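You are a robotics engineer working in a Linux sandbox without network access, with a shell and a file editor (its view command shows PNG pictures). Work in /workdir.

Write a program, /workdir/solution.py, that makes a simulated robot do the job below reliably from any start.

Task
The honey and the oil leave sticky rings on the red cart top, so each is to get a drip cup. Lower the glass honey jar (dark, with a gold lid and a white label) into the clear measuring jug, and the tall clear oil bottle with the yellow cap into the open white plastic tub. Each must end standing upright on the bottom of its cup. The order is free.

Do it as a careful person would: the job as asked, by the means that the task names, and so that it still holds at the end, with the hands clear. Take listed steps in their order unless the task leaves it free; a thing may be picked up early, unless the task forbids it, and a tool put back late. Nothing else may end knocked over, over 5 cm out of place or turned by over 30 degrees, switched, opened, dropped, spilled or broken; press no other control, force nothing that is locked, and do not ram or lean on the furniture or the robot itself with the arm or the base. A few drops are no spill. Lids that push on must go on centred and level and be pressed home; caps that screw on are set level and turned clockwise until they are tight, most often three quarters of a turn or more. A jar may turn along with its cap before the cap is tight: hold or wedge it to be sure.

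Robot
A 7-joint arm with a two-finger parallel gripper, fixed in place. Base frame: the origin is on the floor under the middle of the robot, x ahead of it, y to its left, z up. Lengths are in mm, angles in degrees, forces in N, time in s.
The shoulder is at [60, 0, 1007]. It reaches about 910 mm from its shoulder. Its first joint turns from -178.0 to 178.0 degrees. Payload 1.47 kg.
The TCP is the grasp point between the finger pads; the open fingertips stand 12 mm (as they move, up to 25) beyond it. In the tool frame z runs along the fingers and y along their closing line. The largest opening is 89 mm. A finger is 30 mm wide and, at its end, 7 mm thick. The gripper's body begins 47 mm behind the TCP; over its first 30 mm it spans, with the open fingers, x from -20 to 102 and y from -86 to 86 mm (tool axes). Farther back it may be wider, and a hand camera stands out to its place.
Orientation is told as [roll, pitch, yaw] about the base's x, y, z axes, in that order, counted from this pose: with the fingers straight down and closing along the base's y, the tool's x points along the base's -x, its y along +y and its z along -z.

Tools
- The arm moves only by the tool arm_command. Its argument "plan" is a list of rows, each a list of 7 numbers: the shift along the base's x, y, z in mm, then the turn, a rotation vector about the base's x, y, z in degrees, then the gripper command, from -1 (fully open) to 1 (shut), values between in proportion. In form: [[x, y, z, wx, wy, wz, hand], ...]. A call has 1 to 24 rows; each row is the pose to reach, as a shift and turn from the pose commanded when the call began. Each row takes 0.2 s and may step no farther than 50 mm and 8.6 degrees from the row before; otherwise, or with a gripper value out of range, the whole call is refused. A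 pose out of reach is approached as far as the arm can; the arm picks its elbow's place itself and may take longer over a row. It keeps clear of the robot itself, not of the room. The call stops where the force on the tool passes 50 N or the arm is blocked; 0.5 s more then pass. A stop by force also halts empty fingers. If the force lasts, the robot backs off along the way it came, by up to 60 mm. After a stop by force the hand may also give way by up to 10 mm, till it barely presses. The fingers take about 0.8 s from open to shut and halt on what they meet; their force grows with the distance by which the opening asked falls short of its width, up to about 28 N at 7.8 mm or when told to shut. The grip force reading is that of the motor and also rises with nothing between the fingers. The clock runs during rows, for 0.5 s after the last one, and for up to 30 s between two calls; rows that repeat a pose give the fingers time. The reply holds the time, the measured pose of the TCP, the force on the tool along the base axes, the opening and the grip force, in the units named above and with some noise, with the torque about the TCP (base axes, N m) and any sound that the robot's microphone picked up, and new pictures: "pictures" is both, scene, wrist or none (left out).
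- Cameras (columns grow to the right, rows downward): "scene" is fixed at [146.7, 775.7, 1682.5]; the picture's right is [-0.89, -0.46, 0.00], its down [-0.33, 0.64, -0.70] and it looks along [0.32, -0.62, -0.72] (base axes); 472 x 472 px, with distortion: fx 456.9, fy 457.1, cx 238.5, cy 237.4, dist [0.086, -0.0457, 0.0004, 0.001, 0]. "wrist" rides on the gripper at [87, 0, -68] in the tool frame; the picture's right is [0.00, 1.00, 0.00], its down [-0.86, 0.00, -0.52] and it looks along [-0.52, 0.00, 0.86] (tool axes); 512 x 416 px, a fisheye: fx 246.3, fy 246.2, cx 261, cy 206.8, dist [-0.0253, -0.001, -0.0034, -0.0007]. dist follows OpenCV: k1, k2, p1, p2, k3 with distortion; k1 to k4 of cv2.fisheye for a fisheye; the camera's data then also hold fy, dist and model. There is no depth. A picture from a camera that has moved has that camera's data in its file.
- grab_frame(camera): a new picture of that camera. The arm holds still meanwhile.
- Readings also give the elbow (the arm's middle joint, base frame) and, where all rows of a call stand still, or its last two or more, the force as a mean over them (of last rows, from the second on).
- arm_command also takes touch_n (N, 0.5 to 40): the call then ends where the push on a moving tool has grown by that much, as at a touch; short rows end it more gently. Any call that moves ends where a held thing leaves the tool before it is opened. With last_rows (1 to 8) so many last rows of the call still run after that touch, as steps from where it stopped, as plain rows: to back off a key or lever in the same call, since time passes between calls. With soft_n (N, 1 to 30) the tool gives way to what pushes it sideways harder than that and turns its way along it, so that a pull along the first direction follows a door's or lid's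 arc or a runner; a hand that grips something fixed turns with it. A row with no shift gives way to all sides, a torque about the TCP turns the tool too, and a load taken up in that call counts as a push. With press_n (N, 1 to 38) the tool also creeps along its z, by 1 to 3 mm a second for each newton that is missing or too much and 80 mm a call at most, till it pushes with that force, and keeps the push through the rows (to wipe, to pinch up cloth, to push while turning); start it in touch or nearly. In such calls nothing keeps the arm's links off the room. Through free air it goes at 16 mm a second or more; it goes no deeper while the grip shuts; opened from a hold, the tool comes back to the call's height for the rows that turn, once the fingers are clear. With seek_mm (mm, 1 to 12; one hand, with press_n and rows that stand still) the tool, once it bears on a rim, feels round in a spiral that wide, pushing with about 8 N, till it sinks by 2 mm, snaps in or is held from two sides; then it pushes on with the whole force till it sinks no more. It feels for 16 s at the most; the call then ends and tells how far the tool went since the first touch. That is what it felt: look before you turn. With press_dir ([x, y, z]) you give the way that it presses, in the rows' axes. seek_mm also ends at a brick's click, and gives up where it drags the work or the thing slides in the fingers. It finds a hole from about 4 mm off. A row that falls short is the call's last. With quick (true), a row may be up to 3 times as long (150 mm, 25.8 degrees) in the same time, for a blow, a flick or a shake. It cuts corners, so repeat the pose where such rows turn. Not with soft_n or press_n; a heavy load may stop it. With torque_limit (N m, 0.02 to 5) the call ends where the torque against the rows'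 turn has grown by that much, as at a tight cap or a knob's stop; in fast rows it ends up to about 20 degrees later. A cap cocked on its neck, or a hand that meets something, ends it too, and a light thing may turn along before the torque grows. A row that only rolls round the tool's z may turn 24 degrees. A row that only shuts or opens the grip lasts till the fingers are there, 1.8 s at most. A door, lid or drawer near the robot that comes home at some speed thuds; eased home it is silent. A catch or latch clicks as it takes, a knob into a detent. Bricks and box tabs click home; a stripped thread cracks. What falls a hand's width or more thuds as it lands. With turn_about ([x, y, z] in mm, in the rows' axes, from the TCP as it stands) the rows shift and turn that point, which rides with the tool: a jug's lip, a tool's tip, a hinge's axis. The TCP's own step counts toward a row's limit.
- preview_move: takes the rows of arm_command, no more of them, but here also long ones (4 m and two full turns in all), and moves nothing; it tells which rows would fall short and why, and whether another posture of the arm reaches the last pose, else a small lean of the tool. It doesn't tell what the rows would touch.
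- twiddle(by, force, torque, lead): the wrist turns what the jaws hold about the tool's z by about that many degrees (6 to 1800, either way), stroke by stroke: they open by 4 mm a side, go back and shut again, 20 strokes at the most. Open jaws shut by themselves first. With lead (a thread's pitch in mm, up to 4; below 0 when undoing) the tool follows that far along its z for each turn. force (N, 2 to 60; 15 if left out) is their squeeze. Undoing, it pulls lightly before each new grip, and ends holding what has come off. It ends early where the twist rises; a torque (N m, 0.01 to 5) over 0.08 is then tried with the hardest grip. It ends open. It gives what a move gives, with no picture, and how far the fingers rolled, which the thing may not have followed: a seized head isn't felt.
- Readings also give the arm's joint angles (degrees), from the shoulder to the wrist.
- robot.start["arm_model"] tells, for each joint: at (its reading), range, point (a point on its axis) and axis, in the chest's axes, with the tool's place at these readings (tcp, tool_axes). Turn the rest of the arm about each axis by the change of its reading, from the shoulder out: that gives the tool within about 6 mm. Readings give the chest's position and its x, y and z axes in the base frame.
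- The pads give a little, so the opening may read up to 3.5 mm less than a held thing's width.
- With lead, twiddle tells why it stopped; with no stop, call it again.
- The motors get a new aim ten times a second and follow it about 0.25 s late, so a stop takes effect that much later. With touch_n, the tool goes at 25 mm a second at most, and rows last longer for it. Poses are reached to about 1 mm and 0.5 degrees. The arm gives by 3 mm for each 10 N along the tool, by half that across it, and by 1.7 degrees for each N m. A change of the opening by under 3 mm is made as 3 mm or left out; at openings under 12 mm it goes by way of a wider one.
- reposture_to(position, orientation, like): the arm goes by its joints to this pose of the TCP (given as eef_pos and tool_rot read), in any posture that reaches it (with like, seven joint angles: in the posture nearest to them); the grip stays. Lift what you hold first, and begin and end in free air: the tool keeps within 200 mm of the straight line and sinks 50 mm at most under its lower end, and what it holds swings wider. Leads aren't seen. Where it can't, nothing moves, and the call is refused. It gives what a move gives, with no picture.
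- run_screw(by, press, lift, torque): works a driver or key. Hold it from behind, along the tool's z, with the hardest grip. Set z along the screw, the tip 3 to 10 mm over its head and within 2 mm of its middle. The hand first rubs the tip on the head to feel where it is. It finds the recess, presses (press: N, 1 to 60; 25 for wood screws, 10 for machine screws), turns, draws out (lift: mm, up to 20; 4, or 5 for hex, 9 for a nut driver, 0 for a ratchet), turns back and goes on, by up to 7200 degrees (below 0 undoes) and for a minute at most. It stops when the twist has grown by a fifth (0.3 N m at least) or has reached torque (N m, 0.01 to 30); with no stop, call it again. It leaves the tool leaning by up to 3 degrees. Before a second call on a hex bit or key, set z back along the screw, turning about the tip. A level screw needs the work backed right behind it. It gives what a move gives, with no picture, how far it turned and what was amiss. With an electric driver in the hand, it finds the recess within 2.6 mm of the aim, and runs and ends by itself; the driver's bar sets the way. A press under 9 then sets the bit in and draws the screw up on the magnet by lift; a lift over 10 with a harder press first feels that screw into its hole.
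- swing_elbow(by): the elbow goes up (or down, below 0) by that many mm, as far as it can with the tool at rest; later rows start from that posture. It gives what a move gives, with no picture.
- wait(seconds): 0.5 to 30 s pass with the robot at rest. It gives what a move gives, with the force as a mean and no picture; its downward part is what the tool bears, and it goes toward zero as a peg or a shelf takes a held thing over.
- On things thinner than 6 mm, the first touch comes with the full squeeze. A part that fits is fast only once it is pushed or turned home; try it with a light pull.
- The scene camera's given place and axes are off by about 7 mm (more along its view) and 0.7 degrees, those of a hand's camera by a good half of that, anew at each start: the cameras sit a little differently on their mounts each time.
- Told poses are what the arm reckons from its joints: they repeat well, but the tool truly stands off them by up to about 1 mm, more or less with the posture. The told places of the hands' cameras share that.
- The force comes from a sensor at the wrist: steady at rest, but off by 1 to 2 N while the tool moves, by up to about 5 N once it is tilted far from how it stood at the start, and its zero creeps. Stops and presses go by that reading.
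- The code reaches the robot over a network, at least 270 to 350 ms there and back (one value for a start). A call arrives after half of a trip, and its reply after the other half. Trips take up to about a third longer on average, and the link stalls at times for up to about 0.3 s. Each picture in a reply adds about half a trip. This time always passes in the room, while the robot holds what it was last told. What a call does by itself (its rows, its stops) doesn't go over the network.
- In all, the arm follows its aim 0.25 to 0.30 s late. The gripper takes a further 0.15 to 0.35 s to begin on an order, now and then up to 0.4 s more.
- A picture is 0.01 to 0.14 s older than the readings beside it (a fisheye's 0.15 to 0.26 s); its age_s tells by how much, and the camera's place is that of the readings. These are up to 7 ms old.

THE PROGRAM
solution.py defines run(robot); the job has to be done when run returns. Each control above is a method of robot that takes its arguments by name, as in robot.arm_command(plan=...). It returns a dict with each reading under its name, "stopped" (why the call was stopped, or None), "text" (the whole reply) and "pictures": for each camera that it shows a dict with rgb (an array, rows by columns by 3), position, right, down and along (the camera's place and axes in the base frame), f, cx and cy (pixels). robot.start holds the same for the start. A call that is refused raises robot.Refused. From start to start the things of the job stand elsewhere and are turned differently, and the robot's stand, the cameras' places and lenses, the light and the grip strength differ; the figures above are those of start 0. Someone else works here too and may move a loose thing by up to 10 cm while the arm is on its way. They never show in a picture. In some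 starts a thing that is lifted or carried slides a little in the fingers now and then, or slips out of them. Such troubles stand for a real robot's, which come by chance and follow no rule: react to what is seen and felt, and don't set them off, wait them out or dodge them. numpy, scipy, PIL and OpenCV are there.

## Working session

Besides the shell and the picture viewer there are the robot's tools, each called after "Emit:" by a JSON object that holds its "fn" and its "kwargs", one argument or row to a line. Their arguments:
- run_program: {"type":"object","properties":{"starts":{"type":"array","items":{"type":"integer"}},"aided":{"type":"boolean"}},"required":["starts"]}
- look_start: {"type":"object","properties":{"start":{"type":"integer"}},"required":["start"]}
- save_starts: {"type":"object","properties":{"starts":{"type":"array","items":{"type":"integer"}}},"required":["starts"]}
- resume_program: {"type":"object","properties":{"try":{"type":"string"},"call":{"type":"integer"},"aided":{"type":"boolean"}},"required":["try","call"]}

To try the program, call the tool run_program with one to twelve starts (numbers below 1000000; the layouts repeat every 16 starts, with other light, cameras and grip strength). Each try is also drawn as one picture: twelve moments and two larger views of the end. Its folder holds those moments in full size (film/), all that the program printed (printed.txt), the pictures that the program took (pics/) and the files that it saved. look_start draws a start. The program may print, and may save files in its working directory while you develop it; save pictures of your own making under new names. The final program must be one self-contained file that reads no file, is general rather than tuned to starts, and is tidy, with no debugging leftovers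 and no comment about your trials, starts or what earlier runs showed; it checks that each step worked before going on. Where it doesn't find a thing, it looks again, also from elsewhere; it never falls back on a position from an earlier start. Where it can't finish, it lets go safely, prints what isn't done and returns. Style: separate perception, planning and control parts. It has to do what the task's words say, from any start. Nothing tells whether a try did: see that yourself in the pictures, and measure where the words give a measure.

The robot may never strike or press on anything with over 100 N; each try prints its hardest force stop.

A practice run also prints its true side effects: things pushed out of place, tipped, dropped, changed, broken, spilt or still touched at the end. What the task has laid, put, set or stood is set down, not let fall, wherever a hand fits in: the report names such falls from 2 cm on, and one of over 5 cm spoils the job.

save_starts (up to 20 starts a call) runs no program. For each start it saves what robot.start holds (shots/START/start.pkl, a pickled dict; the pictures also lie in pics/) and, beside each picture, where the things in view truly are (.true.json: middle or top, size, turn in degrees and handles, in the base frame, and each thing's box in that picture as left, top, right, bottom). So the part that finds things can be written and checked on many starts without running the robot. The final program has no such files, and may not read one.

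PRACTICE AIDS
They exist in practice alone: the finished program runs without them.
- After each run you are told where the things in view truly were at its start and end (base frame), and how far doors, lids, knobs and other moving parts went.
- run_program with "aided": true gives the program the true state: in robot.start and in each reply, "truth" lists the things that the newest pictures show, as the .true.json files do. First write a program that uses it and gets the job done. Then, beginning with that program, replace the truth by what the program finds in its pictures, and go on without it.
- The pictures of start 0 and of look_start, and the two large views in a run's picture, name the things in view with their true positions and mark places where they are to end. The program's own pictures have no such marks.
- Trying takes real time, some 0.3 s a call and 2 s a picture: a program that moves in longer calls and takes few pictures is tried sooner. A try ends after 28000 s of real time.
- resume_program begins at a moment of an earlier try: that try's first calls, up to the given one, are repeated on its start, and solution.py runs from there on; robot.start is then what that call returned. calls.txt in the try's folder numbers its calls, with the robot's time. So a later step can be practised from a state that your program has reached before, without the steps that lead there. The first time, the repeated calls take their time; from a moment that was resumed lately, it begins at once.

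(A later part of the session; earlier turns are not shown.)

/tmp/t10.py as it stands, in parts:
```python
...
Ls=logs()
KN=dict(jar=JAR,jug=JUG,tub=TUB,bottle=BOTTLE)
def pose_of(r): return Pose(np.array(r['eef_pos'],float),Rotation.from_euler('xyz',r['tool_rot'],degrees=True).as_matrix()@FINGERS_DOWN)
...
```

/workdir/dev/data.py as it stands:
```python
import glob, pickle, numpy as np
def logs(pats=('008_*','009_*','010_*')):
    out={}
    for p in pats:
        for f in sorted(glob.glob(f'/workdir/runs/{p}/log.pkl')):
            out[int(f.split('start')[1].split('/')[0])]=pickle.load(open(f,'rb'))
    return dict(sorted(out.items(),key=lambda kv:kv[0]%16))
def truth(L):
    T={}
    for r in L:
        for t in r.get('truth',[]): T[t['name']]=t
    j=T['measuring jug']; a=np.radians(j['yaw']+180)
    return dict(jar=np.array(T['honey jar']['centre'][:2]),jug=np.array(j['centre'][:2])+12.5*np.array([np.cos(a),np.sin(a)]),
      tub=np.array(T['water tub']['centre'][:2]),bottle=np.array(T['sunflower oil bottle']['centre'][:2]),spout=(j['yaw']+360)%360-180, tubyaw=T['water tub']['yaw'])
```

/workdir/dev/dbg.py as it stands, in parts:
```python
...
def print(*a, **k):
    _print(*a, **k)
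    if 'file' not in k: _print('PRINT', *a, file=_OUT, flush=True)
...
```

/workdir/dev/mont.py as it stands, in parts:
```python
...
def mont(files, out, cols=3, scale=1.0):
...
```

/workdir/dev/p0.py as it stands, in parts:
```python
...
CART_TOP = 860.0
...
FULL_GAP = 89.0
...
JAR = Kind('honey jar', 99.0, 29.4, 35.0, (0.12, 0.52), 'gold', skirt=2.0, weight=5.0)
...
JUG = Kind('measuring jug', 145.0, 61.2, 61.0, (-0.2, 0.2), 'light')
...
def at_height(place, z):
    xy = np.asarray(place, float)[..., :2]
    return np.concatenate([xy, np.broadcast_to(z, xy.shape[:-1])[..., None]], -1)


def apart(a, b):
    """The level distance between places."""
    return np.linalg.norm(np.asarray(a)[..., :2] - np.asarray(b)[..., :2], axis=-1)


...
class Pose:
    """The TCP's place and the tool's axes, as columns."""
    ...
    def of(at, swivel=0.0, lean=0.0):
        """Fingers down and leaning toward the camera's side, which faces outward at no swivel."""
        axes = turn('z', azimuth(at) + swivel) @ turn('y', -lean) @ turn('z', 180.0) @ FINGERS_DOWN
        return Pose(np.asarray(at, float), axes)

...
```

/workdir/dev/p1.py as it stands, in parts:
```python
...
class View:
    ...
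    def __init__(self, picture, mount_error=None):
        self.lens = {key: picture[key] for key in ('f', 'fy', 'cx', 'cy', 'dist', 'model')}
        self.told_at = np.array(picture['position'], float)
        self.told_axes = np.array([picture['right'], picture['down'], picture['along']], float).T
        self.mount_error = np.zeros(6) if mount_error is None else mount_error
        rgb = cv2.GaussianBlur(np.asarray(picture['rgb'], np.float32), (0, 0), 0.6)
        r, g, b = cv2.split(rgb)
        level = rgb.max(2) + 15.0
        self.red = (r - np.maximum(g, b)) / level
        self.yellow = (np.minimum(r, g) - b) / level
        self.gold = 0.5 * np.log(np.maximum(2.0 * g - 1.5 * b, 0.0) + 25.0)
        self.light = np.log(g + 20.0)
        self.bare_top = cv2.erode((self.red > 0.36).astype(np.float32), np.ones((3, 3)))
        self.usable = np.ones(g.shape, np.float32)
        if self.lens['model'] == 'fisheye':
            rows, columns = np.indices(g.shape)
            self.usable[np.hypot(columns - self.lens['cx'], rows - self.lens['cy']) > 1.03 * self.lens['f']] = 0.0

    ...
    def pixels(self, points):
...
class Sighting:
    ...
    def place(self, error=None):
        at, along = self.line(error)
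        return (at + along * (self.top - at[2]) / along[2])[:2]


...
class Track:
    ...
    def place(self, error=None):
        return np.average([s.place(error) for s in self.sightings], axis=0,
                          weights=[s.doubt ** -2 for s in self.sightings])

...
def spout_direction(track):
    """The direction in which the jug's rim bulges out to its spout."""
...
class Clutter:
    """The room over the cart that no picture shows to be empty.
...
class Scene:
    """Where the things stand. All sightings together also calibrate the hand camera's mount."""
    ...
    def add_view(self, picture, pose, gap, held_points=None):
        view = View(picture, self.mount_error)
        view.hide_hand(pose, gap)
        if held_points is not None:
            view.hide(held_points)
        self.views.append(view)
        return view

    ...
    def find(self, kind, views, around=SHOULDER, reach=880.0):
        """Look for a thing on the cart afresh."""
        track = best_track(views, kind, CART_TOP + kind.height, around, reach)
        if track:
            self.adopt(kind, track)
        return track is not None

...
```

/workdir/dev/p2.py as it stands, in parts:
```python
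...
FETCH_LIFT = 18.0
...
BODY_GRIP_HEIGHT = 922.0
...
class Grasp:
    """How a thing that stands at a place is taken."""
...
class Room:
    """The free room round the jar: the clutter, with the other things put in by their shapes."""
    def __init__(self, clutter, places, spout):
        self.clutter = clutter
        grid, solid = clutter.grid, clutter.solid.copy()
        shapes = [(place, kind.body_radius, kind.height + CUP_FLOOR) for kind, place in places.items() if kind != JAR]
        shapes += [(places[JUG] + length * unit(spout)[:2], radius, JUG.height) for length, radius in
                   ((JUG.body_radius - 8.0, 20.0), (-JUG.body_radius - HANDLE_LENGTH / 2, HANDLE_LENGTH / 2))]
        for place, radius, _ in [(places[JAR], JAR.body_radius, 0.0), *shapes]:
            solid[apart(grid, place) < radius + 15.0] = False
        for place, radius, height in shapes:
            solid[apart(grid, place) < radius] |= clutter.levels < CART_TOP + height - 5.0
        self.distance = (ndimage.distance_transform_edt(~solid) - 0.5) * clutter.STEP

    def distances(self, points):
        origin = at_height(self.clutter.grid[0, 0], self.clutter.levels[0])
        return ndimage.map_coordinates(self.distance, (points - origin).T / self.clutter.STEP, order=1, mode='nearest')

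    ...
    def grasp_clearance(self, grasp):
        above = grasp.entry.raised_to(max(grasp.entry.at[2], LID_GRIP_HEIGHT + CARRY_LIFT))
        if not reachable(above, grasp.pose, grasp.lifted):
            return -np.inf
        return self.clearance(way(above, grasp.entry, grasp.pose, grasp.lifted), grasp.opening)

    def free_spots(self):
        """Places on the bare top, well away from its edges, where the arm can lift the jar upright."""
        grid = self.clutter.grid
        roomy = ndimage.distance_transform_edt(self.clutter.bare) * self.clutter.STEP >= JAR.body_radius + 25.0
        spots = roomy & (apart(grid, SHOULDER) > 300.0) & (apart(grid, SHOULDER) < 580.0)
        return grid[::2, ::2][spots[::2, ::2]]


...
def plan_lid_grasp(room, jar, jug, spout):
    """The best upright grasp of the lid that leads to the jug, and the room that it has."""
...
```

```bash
    if isinstance(x, Track): return f'Track({np.round(x.place(),1)} n={len(x.sightings)} z={x.crossing()[2]:.1f} q={[round(s.quality,2) for s in x.sightings]})'
    if isinstance(x, (tuple, list)): return '(' + ' '.join(map(_short, x[:4])) + ')'
    if isinstance(x, (np.ndarray, float)): return str(np.round(x, 1))
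    if isinstance(x, (bool, np.bool_, type(None), str, int)): return str(x)
    return ''
def _trace(f, pre=False, extra=None):
    @_ft.wraps(f)
    def g(*a, **k):
        if pre: _say('>>', f.__name__, *map(_short, a))
        r = f(*a, **k)
        _say('<<', f.__name__, *([] if pre else map(_short, a)), '->', _short(r), extra(*a) if extra else '')
        return r
    return g
for _n in ('survey', 'locate', 'pick', 'set_down', 'recover', 'sight_cup', 'stands_in_cup'):
    setattr(Job, _n, _trace(getattr(Job, _n), True))
Scene.confirm = _trace(Scene.confirm, extra=lambda s, k, v: f'{np.round(s.place(k),1)} last {np.round(s.current[k].sightings[-1].place(),1)} q={s.current[k].sightings[-1].quality:.2f} d={s.current[k].sightings[-1].doubt:.2f} n={len(s.current[k].sightings)}')
best_track = _trace(best_track); plan_cap_grasp = _trace(plan_cap_grasp)
_plg = plan_lid_grasp; _pf = plan_fetch
def plan_fetch(*a):
    global plan_lid_grasp
    keep = plan_lid_grasp; plan_lid_grasp = _plg
    try: r = _pf(*a)
    finally: plan_lid_grasp = keep
    _say('<< plan_fetch', _short(r)); return r
plan_lid_grasp = _trace(_plg)
_print = print
def print(*a, **k):
    _print(*a, **k)
    if 'file' not in k: _print('PRINT', *a, file=_OUT, flush=True)
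_run = run
def run(robot):
    try: _run(_Proxy(robot))
    except Exception:
        _say(_tb.format_exc()); raise
    finally: _pickle.dump(_LOG, open('calls.pkl', 'wb'))
E
cat > build.sh <<'E'
#!/bin/bash
cd /workdir/dev
cat p0.py p1.py p2.py p3.py > clean.py
if [ "$1" = final ]; then cp clean.py ../solution.py; else cat clean.py dbg.py > ../solution.py; fi
python -m py_compile ../solution.py && wc -l ../solution.py
E
chmod +x build.sh; ./build.sh
cat > /tmp/t10.py <<'E'
import sys; sys.path.insert(0,'/workdir/dev')
exec(open('/workdir/dev/clean.py').read())
from data import *; from mont import mont
import time
Ls=logs()
KN=dict(jar=JAR,jug=JUG,tub=TUB,bottle=BOTTLE)
def pose_of(r): return Pose(np.array(r['eef_pos'],float),Rotation.from_euler('xyz',r['tool_rot'],degrees=True).as_matrix()@FINGERS_DOWN)
ims=[]
for s,L in Ls.items():
    T=truth(L); S=Scene(); t0=time.time()
    az=cart_azimuths([View(p) for p in L[0]['pictures'].values()])
    vs=[S.add_view(r['pictures']['wrist'],pose_of(r),r['finger_gap']) for r in L[1:] if 'wrist' in r['pictures'] and r['tag'] in ('survey','jar','tub','bot')]
    ok=[S.find(k,vs) and apart(S.place(k),T[n]).round(1) for n,k in KN.items()]; t1=time.time()
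    sp=spout_direction(S.current[JUG])
    C=Clutter(vs[:7]); room=Room(C,{k:S.place(k) for k in S.current},sp); t2=time.time()
    g,free=plan_lid_grasp(room,S.place(JAR),S.place(JUG),sp)
    f=plan_fetch(room,S.place(JAR),S.place(JUG),sp) if free<18 else None
    cg=plan_cap_grasp(S.place(BOTTLE),S.place(TUB))
    print(s,az.round(),[round(float(azimuth(T[n]))) for n in KN],[float(x) for x in ok],'free',round(free),g and round(g.pose.swivel),f and (round(f[0].pose.swivel),round(f[0].pose.lean),f[1].tolist(),round(room.grasp_clearance(f[0]))),'cap',round(cg.pose.lean),'t %.1f %.1f %.1f'%(t1-t0,t2-t1,time.time()-t2))
    h=np.where(room.distance<0,C.levels,860).max(-1)
    im=cv2.applyColorMap(np.clip((h-860)*255/300,0,255).astype(np.uint8),cv2.COLORMAP_JET)
    im[(h==860)&C.bare]=(255,255,255); im[(h==860)&~C.bare]=60
    im=cv2.resize(im,None,fx=4,fy=4,interpolation=0)
    for p in [T['jar']]+([f[1]] if f else []):
        c=((p-C.grid[0,0])/10+0.5)*4; cv2.circle(im,(int(c[1]),int(c[0])),14,(255,0,255),2)
    im=im[440:790,240:680] if s%16!=11 else im[440:790,40:480]
    ims.append(im[::-1,::-1].copy())
mont(ims[:16],'/workdir/w/a.png',4,0.9)
E
python /tmp/t10.py
```

```text
1077 ../solution.py
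96 [-20.  78.] [5, 15, 47, 56] [0.5, 1.7, 1.1, 1.7] free 3 -120 (-45, 35, [580.0, -60.0], 10) cap 45 t 3.9 0.5 1.2
97 [-25.  83.] [1, 16, 56, 62] [3.2, 4.9, 1.9, 2.5] free 32 -75 None cap 45 t 3.6 0.5 0.1
98 [-24.  78.] [-15, 14, 63, 55] [0.8, 2.2, 1.5, 0.9] free -6 -30 None cap 45 t 3.6 0.5 0.9Traceback (most recent call last):
  File "/tmp/t10.py", line 19, in <module>
    print(s,az.round(),[round(float(azimuth(T[n]))) for n in KN],[float(x) for x in ok],'free',round(free),g and round(g.pose.swivel),f and (round(f[0].pose.swivel),round(f[0].pose.lean),f[1].tolist(),round(room.grasp_clearance(f[0]))),'cap',round(cg.pose.lean),'t %.1f %.1f %.1f'%(t1-t0,t2-t1,time.time()-t2))
                                                                                               ~~~~~^^^^^^
OverflowError: cannot convert float infinity to integer
```

View /workdir/w/a.png

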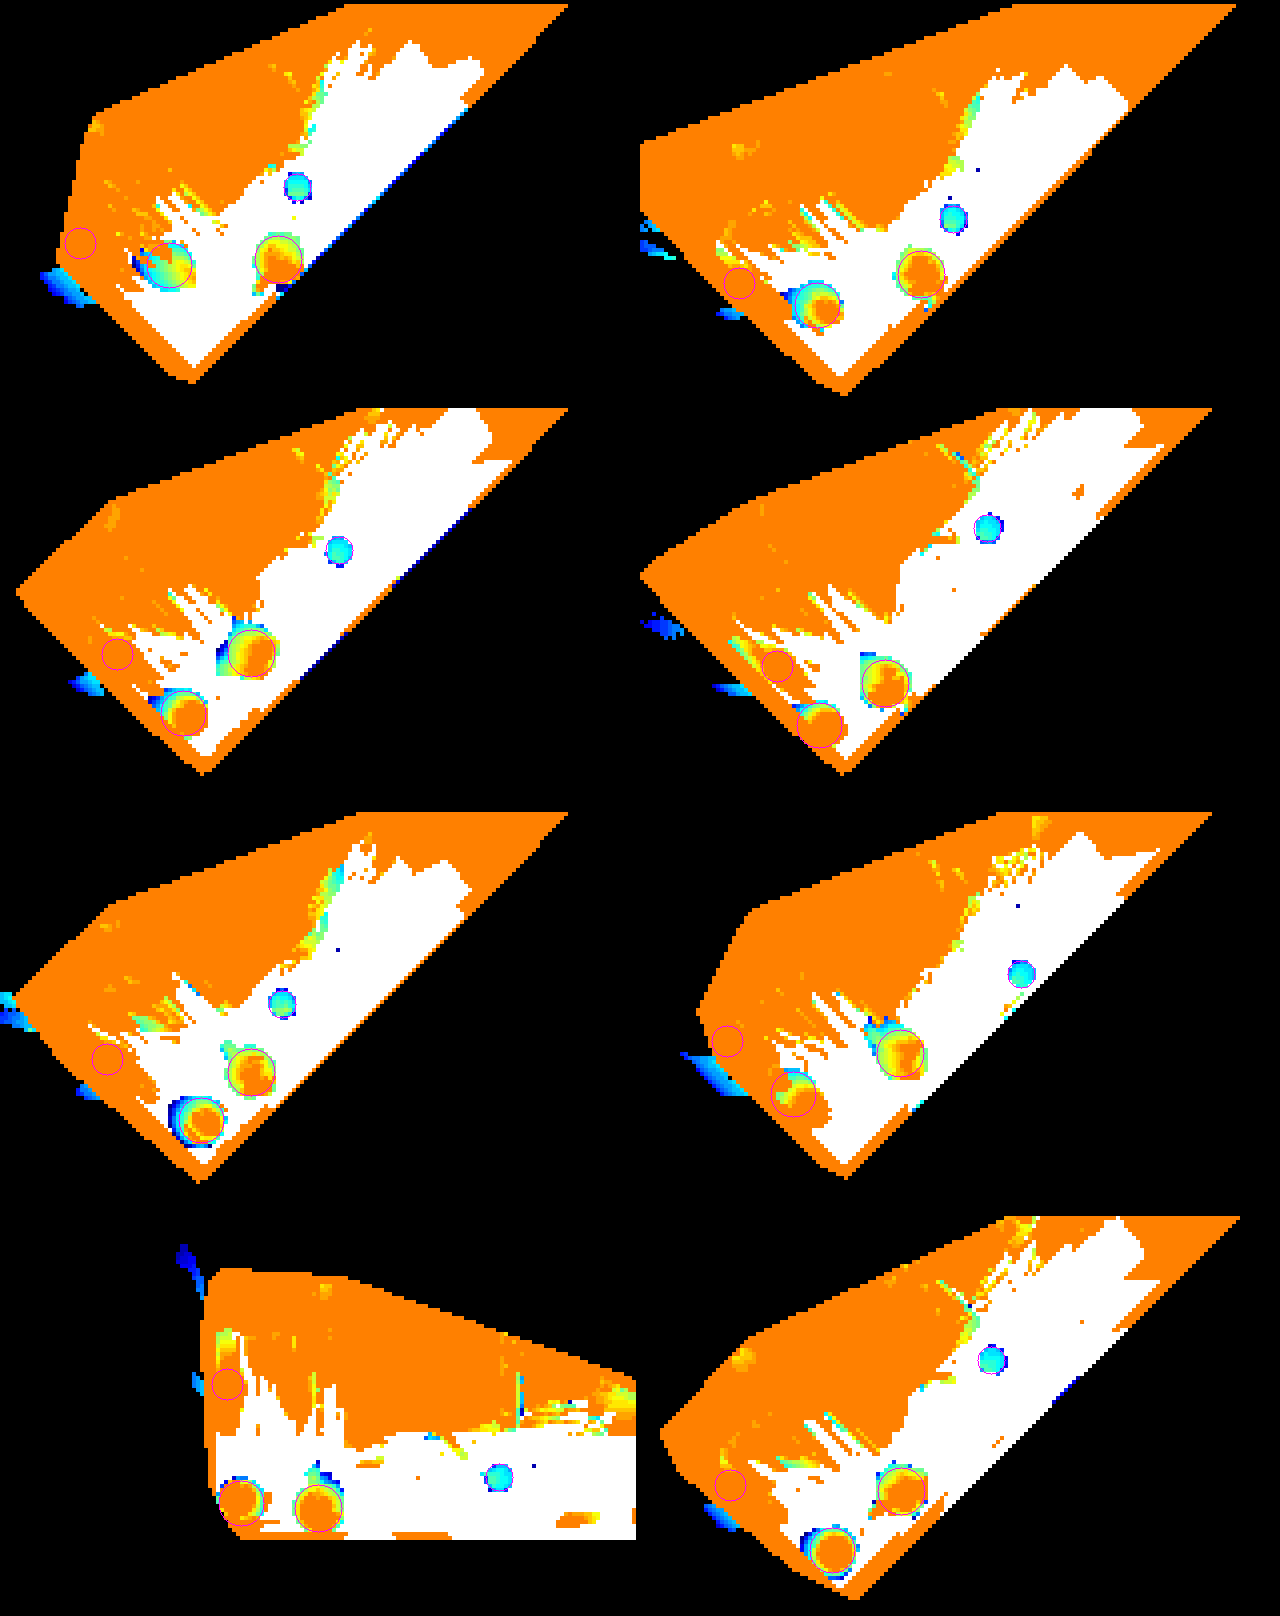

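```bash
cd /workdir/dev; sed -i "s/'free',round(free)/'free',np.round(free)/" /tmp/t10.py; python /tmp/t10.py
```

```text
96 [-20.  78.] [5, 15, 47, 56] [0.5, 1.7, 1.1, 1.7] free 3.0 -120 (-45, 35, [580.0, -60.0], 10) cap 45 t 3.8 0.5 1.2
97 [-25.  83.] [1, 16, 56, 62] [3.2, 4.9, 1.9, 2.5] free 32.0 -75 None cap 45 t 3.5 0.5 0.1
98 [-24.  78.] [-15, 14, 63, 55] [0.8, 2.2, 1.5, 0.9] free -6.0 -30 None cap 45 t 3.4 0.5 0.9
99 [-22.  70.] [-5, 23, 55, 53] [2.4, 2.0, 1.4, 1.0] free -inf None None cap 45 t 3.4 0.5 0.9
100 [-20.  70.] [-6, 31, 60, 52] [6.6, 5.2, 2.5, 4.4] free -inf None None cap 45 t 3.3 0.5 1.1
101 [-25.  80.] [0, 21, 61, 59] [2.4, 2.3, 1.2, 1.8] free 26.0 -120 None cap 45 t 3.4 0.5 0.1
102 [-21.  71.] [10, 26, 52, 54] [1.4, 2.4, 0.1, 1.7] free 3.0 -120 (45, 62, [560.0, 0.0], 33) cap 45 t 3.5 0.5 1.2
103 [-21.  70.] [-6, 25, 53, 55] [1.2, 1.6, 1.3, 1.3] free -7.0 15 (-45, 55, [620.0, -60.0], 13) cap 45 t 3.5 0.5 0.8
104 [-25.  74.] [-16, 14, 57, 55] [2.3, 2.8, 0.4, 0.8] free -4.0 30 (-45, 45, [600.0, -100.0], 9) cap 45 t 3.4 0.5 0.8
105 [-20.  69.] [-16, 22, 58, 54] [2.0, 3.3, 1.1, 1.6] free 0.0 -120 (-45, 55, [620.0, -120.0], 7) cap 45 t 3.4 0.5 0.9
106 [-20.  71.] [-15, 20, 55, 54] [3.5, 3.7, 1.9, 2.6] free -inf None None cap 45 t 3.5 0.5 0.9
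27 [-72.  13.] [-63, -37, -2, 2] [2.8, 1.4, 0.7, 1.2] free -inf None None cap 45 t 3.5 0.5 1.0
5019 [-72.  11.] [-63, -37, -1, 2] [1.4, 2.0, 1.1, 1.6] free -inf None None cap 45 t 3.5 0.5 0.7
108 [-25.  75.] [-7, 32, 63, 53] [3.8, 5.4, 2.4, 2.0] free 26.0 -105 None cap 45 t 3.5 0.5 0.1
109 [-25.  77.] [-7, 17, 50, 54] [1.7, 1.5, 0.2, 2.1] free 32.0 -45 None cap 45 t 3.4 0.5 0.1
110 [-25.  82.] [-8, 25, 63, 60] [1.1, 1.6, 1.3, 0.7] free -inf None (30, 45, [620.0, -120.0], 36) cap 45 t 3.3 0.5 1.3
111 [-25.  75.] [3, 27, 58, 54] [1.5, 0.5, 2.8, 3.4] free 6.0 -120 (30, 55, [520.0, 0.0], 38) cap 45 t 3.4 0.4 1.1
```

View /workdir/w/a.png

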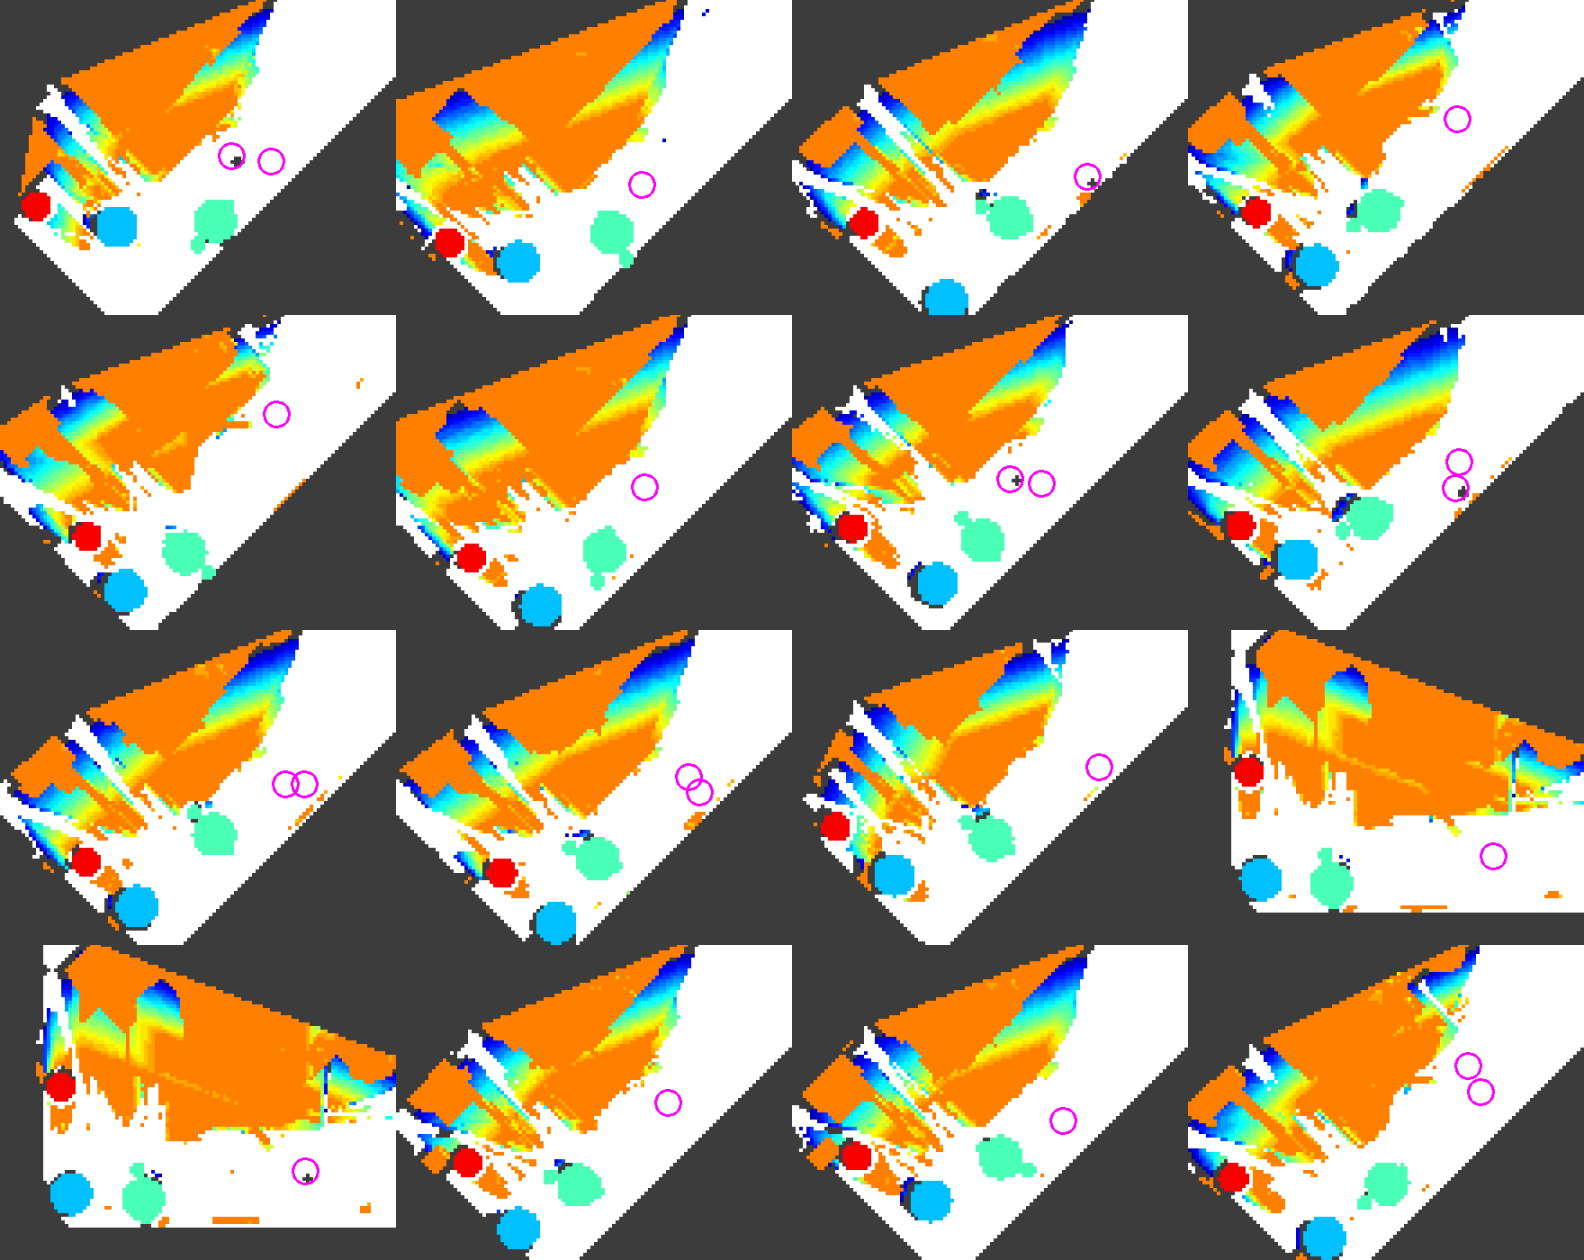

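```bash
cd /workdir/dev; python - <<'E'
s=open('p1.py').read()
s=s.replace("cv2.erode((self.red > 0.36).astype(np.float32), np.ones((3, 3)))","cv2.erode((self.red > 0.4).astype(np.float32), cv2.getStructuringElement(cv2.MORPH_ELLIPSE, (7, 7)))")
open('p1.py','w').write(s)
s=open('p2.py').read()
s=s.replace("""            solid[apart(grid, place) < radius + 15.0] = False
""","""            solid[apart(grid, place) < radius + 20.0] = False
        parts, _ = ndimage.label(ndimage.binary_dilation(solid, np.ones((3, 3, 3))))
        footprints = ndimage.binary_opening(solid[..., 0] & solid[..., 3])
        solid &= np.isin(parts, parts[..., 0][footprints])
""")
open('p2.py','w').write(s)
s=open('/tmp/t10.py').read()
s=s.replace("    h=np.where(room","""    rr=[r for r in L if r.get('tag')=='jar'][1]; im2=rr['pictures']['wrist']['rgb'][:,:,::-1].copy(); v=vs[5]
    I=np.argwhere((room.distance<0)&(C.levels>1025)); P=np.column_stack([C.grid[I[:,0],I[:,1]],C.levels[I[:,2]]])
    for u in v.pixels(P): cv2.circle(im2,(int(u[0]),int(u[1])),0,(0,255,0),-1)
    ims2.append(im2[:330,40:480])
    h=np.where(room""").replace("ims=[]","ims=[];ims2=[]")+"mont(ims2[:16],'/workdir/w/b.png',4,0.95)\n"
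open('/tmp/t10.py','w').write(s)
E
./build.sh; python /tmp/t10.py
```

```text
1080 ../solution.py
96 [-20.  77.] [5, 15, 47, 56] [0.5, 1.7, 1.1, 1.7] free -3.0 -120 (45, 45, [580.0, -60.0], 8) cap 45 t 3.7 0.5 1.2
97 [-25.  84.] [1, 16, 56, 62] [3.2, 4.9, 1.9, 2.5] free 23.0 -120 None cap 45 t 3.6 0.6 0.1
98 [-24.  70.] [-15, 14, 63, 55] [0.8, 2.2, 1.5, 0.9] free 32.0 -30 None cap 45 t 3.4 0.5 0.1
99 [-21.  68.] [-5, 23, 55, 53] [2.4, 2.0, 1.4, 1.0] free -inf None (45, 62, [600.0, -80.0], 34) cap 45 t 3.5 0.5 1.1
100 [-20.  70.] [-6, 31, 60, 52] [6.6, 5.2, 2.5, 4.4] free -inf None None cap 45 t 3.3 0.5 1.3
101 [-24.  79.] [0, 21, 61, 59] [2.4, 2.3, 1.2, 1.8] free 8.0 -105 (30, 55, [520.0, -80.0], 39) cap 45 t 3.4 0.5 1.3
102 [-21.  70.] [10, 26, 52, 54] [1.4, 2.4, 0.1, 1.7] free -5.0 -75 (45, 62, [560.0, 0.0], 33) cap 45 t 3.3 0.5 1.1
103 [-21.  70.] [-6, 25, 53, 55] [1.2, 1.6, 1.3, 1.3] free 32.0 0 None cap 45 t 3.3 0.5 0.1
104 [-25.  73.] [-16, 14, 57, 55] [2.3, 2.8, 0.4, 0.8] free 32.0 -60 None cap 45 t 3.2 0.5 0.1
105 [-19.  68.] [-16, 22, 58, 54] [2.0, 3.3, 1.1, 1.6] free 32.0 -45 None cap 45 t 3.2 0.5 0.1
106 [-20.  70.] [-15, 20, 55, 54] [3.5, 3.7, 1.9, 2.6] free -inf None (0, 35, [620.0, -120.0], 42) cap 45 t 3.6 0.5 1.2
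27 [-73.  13.] [-63, -37, -2, 2] [2.8, 1.4, 0.7, 1.2] free -inf None (45, 45, [320.0, -500.0], 30) cap 45 t 3.4 0.5 1.3
5019 [-72.  10.] [-63, -37, -1, 2] [1.4, 2.0, 1.1, 1.6] free -inf None (45, 35, [320.0, -500.0], 37) cap 45 t 3.4 0.5 1.3
108 [-25.  75.] [-7, 32, 63, 53] [3.8, 5.4, 2.4, 2.0] free 20.0 -105 None cap 45 t 3.6 0.5 0.1
109 [-24.  76.] [-7, 17, 50, 54] [1.7, 1.5, 0.2, 2.1] free 32.0 -15 None cap 45 t 3.5 0.6 0.1
110 [-25.  81.] [-8, 25, 63, 60] [1.1, 1.6, 1.3, 0.7] free -inf None (45, 55, [600.0, -140.0], 18) cap 45 t 3.4 0.5 1.2
111 [-25.  74.] [3, 27, 58, 54] [1.5, 0.5, 2.8, 3.4] free -0.0 -120 (30, 62, [520.0, 0.0], 44) cap 45 t 3.3 0.5 1.1
```

View /workdir/w/b.png

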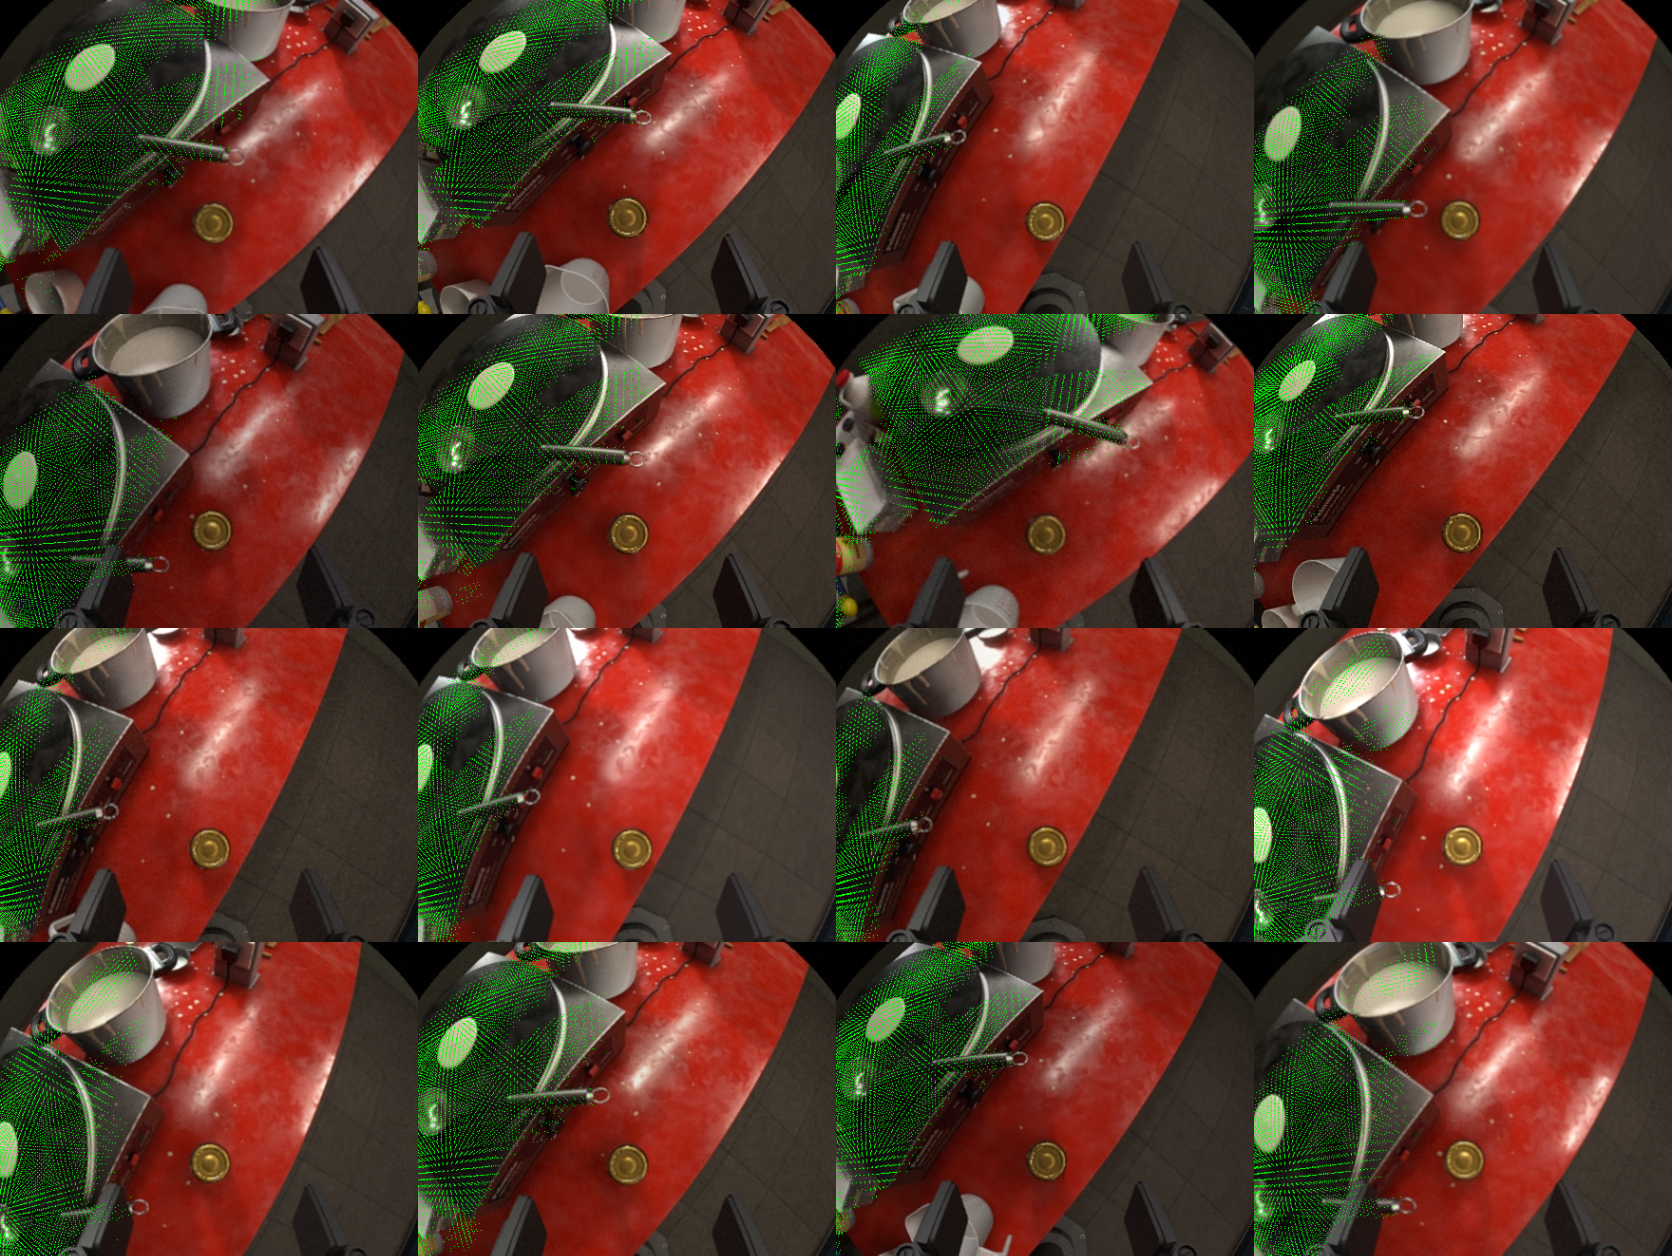

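```bash
cd /workdir/dev; cat > /tmp/t11.py <<'E'
exec(open('/tmp/t10.py').read().split('ims=[]')[0])
for s in (100,96,110):
    L=Ls[s]; T=truth(L); S=Scene()
    vs=[S.add_view(r['pictures']['wrist'],pose_of(r),r['finger_gap']) for r in L[1:] if 'wrist' in r['pictures'] and r['tag'] in ('survey','jar','tub','bot','jug')]
    ok=[S.find(k,vs) and apart(S.place(k),T[n]).round(1) for n,k in KN.items()]
    sp=spout_direction(S.current[JUG])
    C=Clutter(vs[:7]); room=Room(C,{k:S.place(k) for k in S.current},sp); jar=S.place(JAR)
    print(s,ok,jar)
    for lean in (0,20,35,45,55,62):
        print(lean,[int(max(-99,room.grasp_clearance(Grasp(JAR, jar, Pose.of(at_height(jar, BODY_GRIP_HEIGHT), sw, lean), 69.0, FULL_GAP, 130.0, FETCH_LIFT)))) for sw in range(-60,61,15)])
    spots = room.free_spots()
    openness = np.minimum(room.distances(at_height(spots, CART_TOP + JUG.height)), 130.0)
    o=np.argsort(0.15 * apart(spots, jar) - openness)[:12]
    print([(spots[i].astype(int).tolist(),int(openness[i]),int(plan_lid_grasp(room,spots[i],S.place(JUG),sp)[1])) for i in o])
E
python /tmp/t11.py
```

```text
100 [np.float64(6.6), np.float64(2.3), np.float64(0.4), np.float64(1.8)] [753.87458135 -76.58298204]
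0 [-99, -99, -99, -99, -99, -99, -99, -99, -99]
20 [-99, -99, -17, -22, -24, -20, -13, -99, -99]
35 [-48, -40, -31, -25, -26, -19, -4, 7, 16]
45 [-52, -39, -33, -25, -19, -17, 1, 6, 15]
55 [-54, -38, -32, -24, -19, -13, 1, 6, 15]
62 [-65, -46, -33, -24, -20, -10, 1, 5, 14]
[([580, -60], 130, 31), ([600, -80], 125, 31), ([620, -100], 122, 31), ([580, -40], 128, 32), ([560, -40], 130, 32), ([560, -20], 130, 32), ([560, 0], 130, 31), ([580, -20], 125, 31), ([560, 20], 130, 31), ([580, 0], 125, 31), ([540, -20], 130, 31), ([580, 20], 126, 31)]
96 [np.float64(1.2), np.float64(1.6), np.float64(0.3), np.float64(0.5)] [598.07133613  50.41000768]
0 [-24, -25, -13, -31, -36, -36, -36, -33, -32]
20 [-14, -10, -6, -17, -19, -18, -22, -18, -12]
35 [-21, 2, 5, 0, 0, -1, -4, -3, 0]
45 [-23, -3, -15, -21, -18, -2, -3, 7, 15]
55 [-40, -20, -35, -41, -34, -18, -16, 5, 23]
62 [-35, -39, -54, -54, -45, -27, -18, 5, 23]
[([580, -60], 130, 31), ([580, -40], 124, 32), ([600, -80], 130, 31), ([560, -40], 122, 31), ([600, -60], 123, 31), ([620, -100], 130, 31), ([620, -80], 126, 31), ([600, -40], 109, 31), ([620, -60], 110, 31), ([620, -40], 95, 28), ([240, 280], 129, 31), ([260, 260], 123, 31)]
110 [np.float64(1.1), np.float64(2.7), np.float64(0.4), np.float64(0.9)] [693.19149907 -85.20282103]
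0 [-99, -99, -99, -99, -99, -99, -99, -99, -99]
20 [-20, -13, -18, -12, -15, -11, -12, -17, -11]
35 [-47, -40, -28, -26, -25, -12, -1, 11, 13]
45 [-56, -44, -34, -22, -24, -12, 2, 17, 23]
55 [-57, -45, -33, -22, -25, -11, 7, 18, 22]
62 [-65, -44, -34, -20, -21, -10, 9, 18, 22]
[([600, -140], 130, 31), ([600, -160], 130, 31), ([580, -140], 130, 31), ([560, -120], 130, 31), ([540, -100], 129, 31), ([520, -80], 130, 31), ([580, -120], 120, 31), ([500, -60], 130, 31), ([500, -40], 130, 32), ([500, -20], 130, 31), ([520, -60], 125, 31), ([480, -40], 130, 31)]
```

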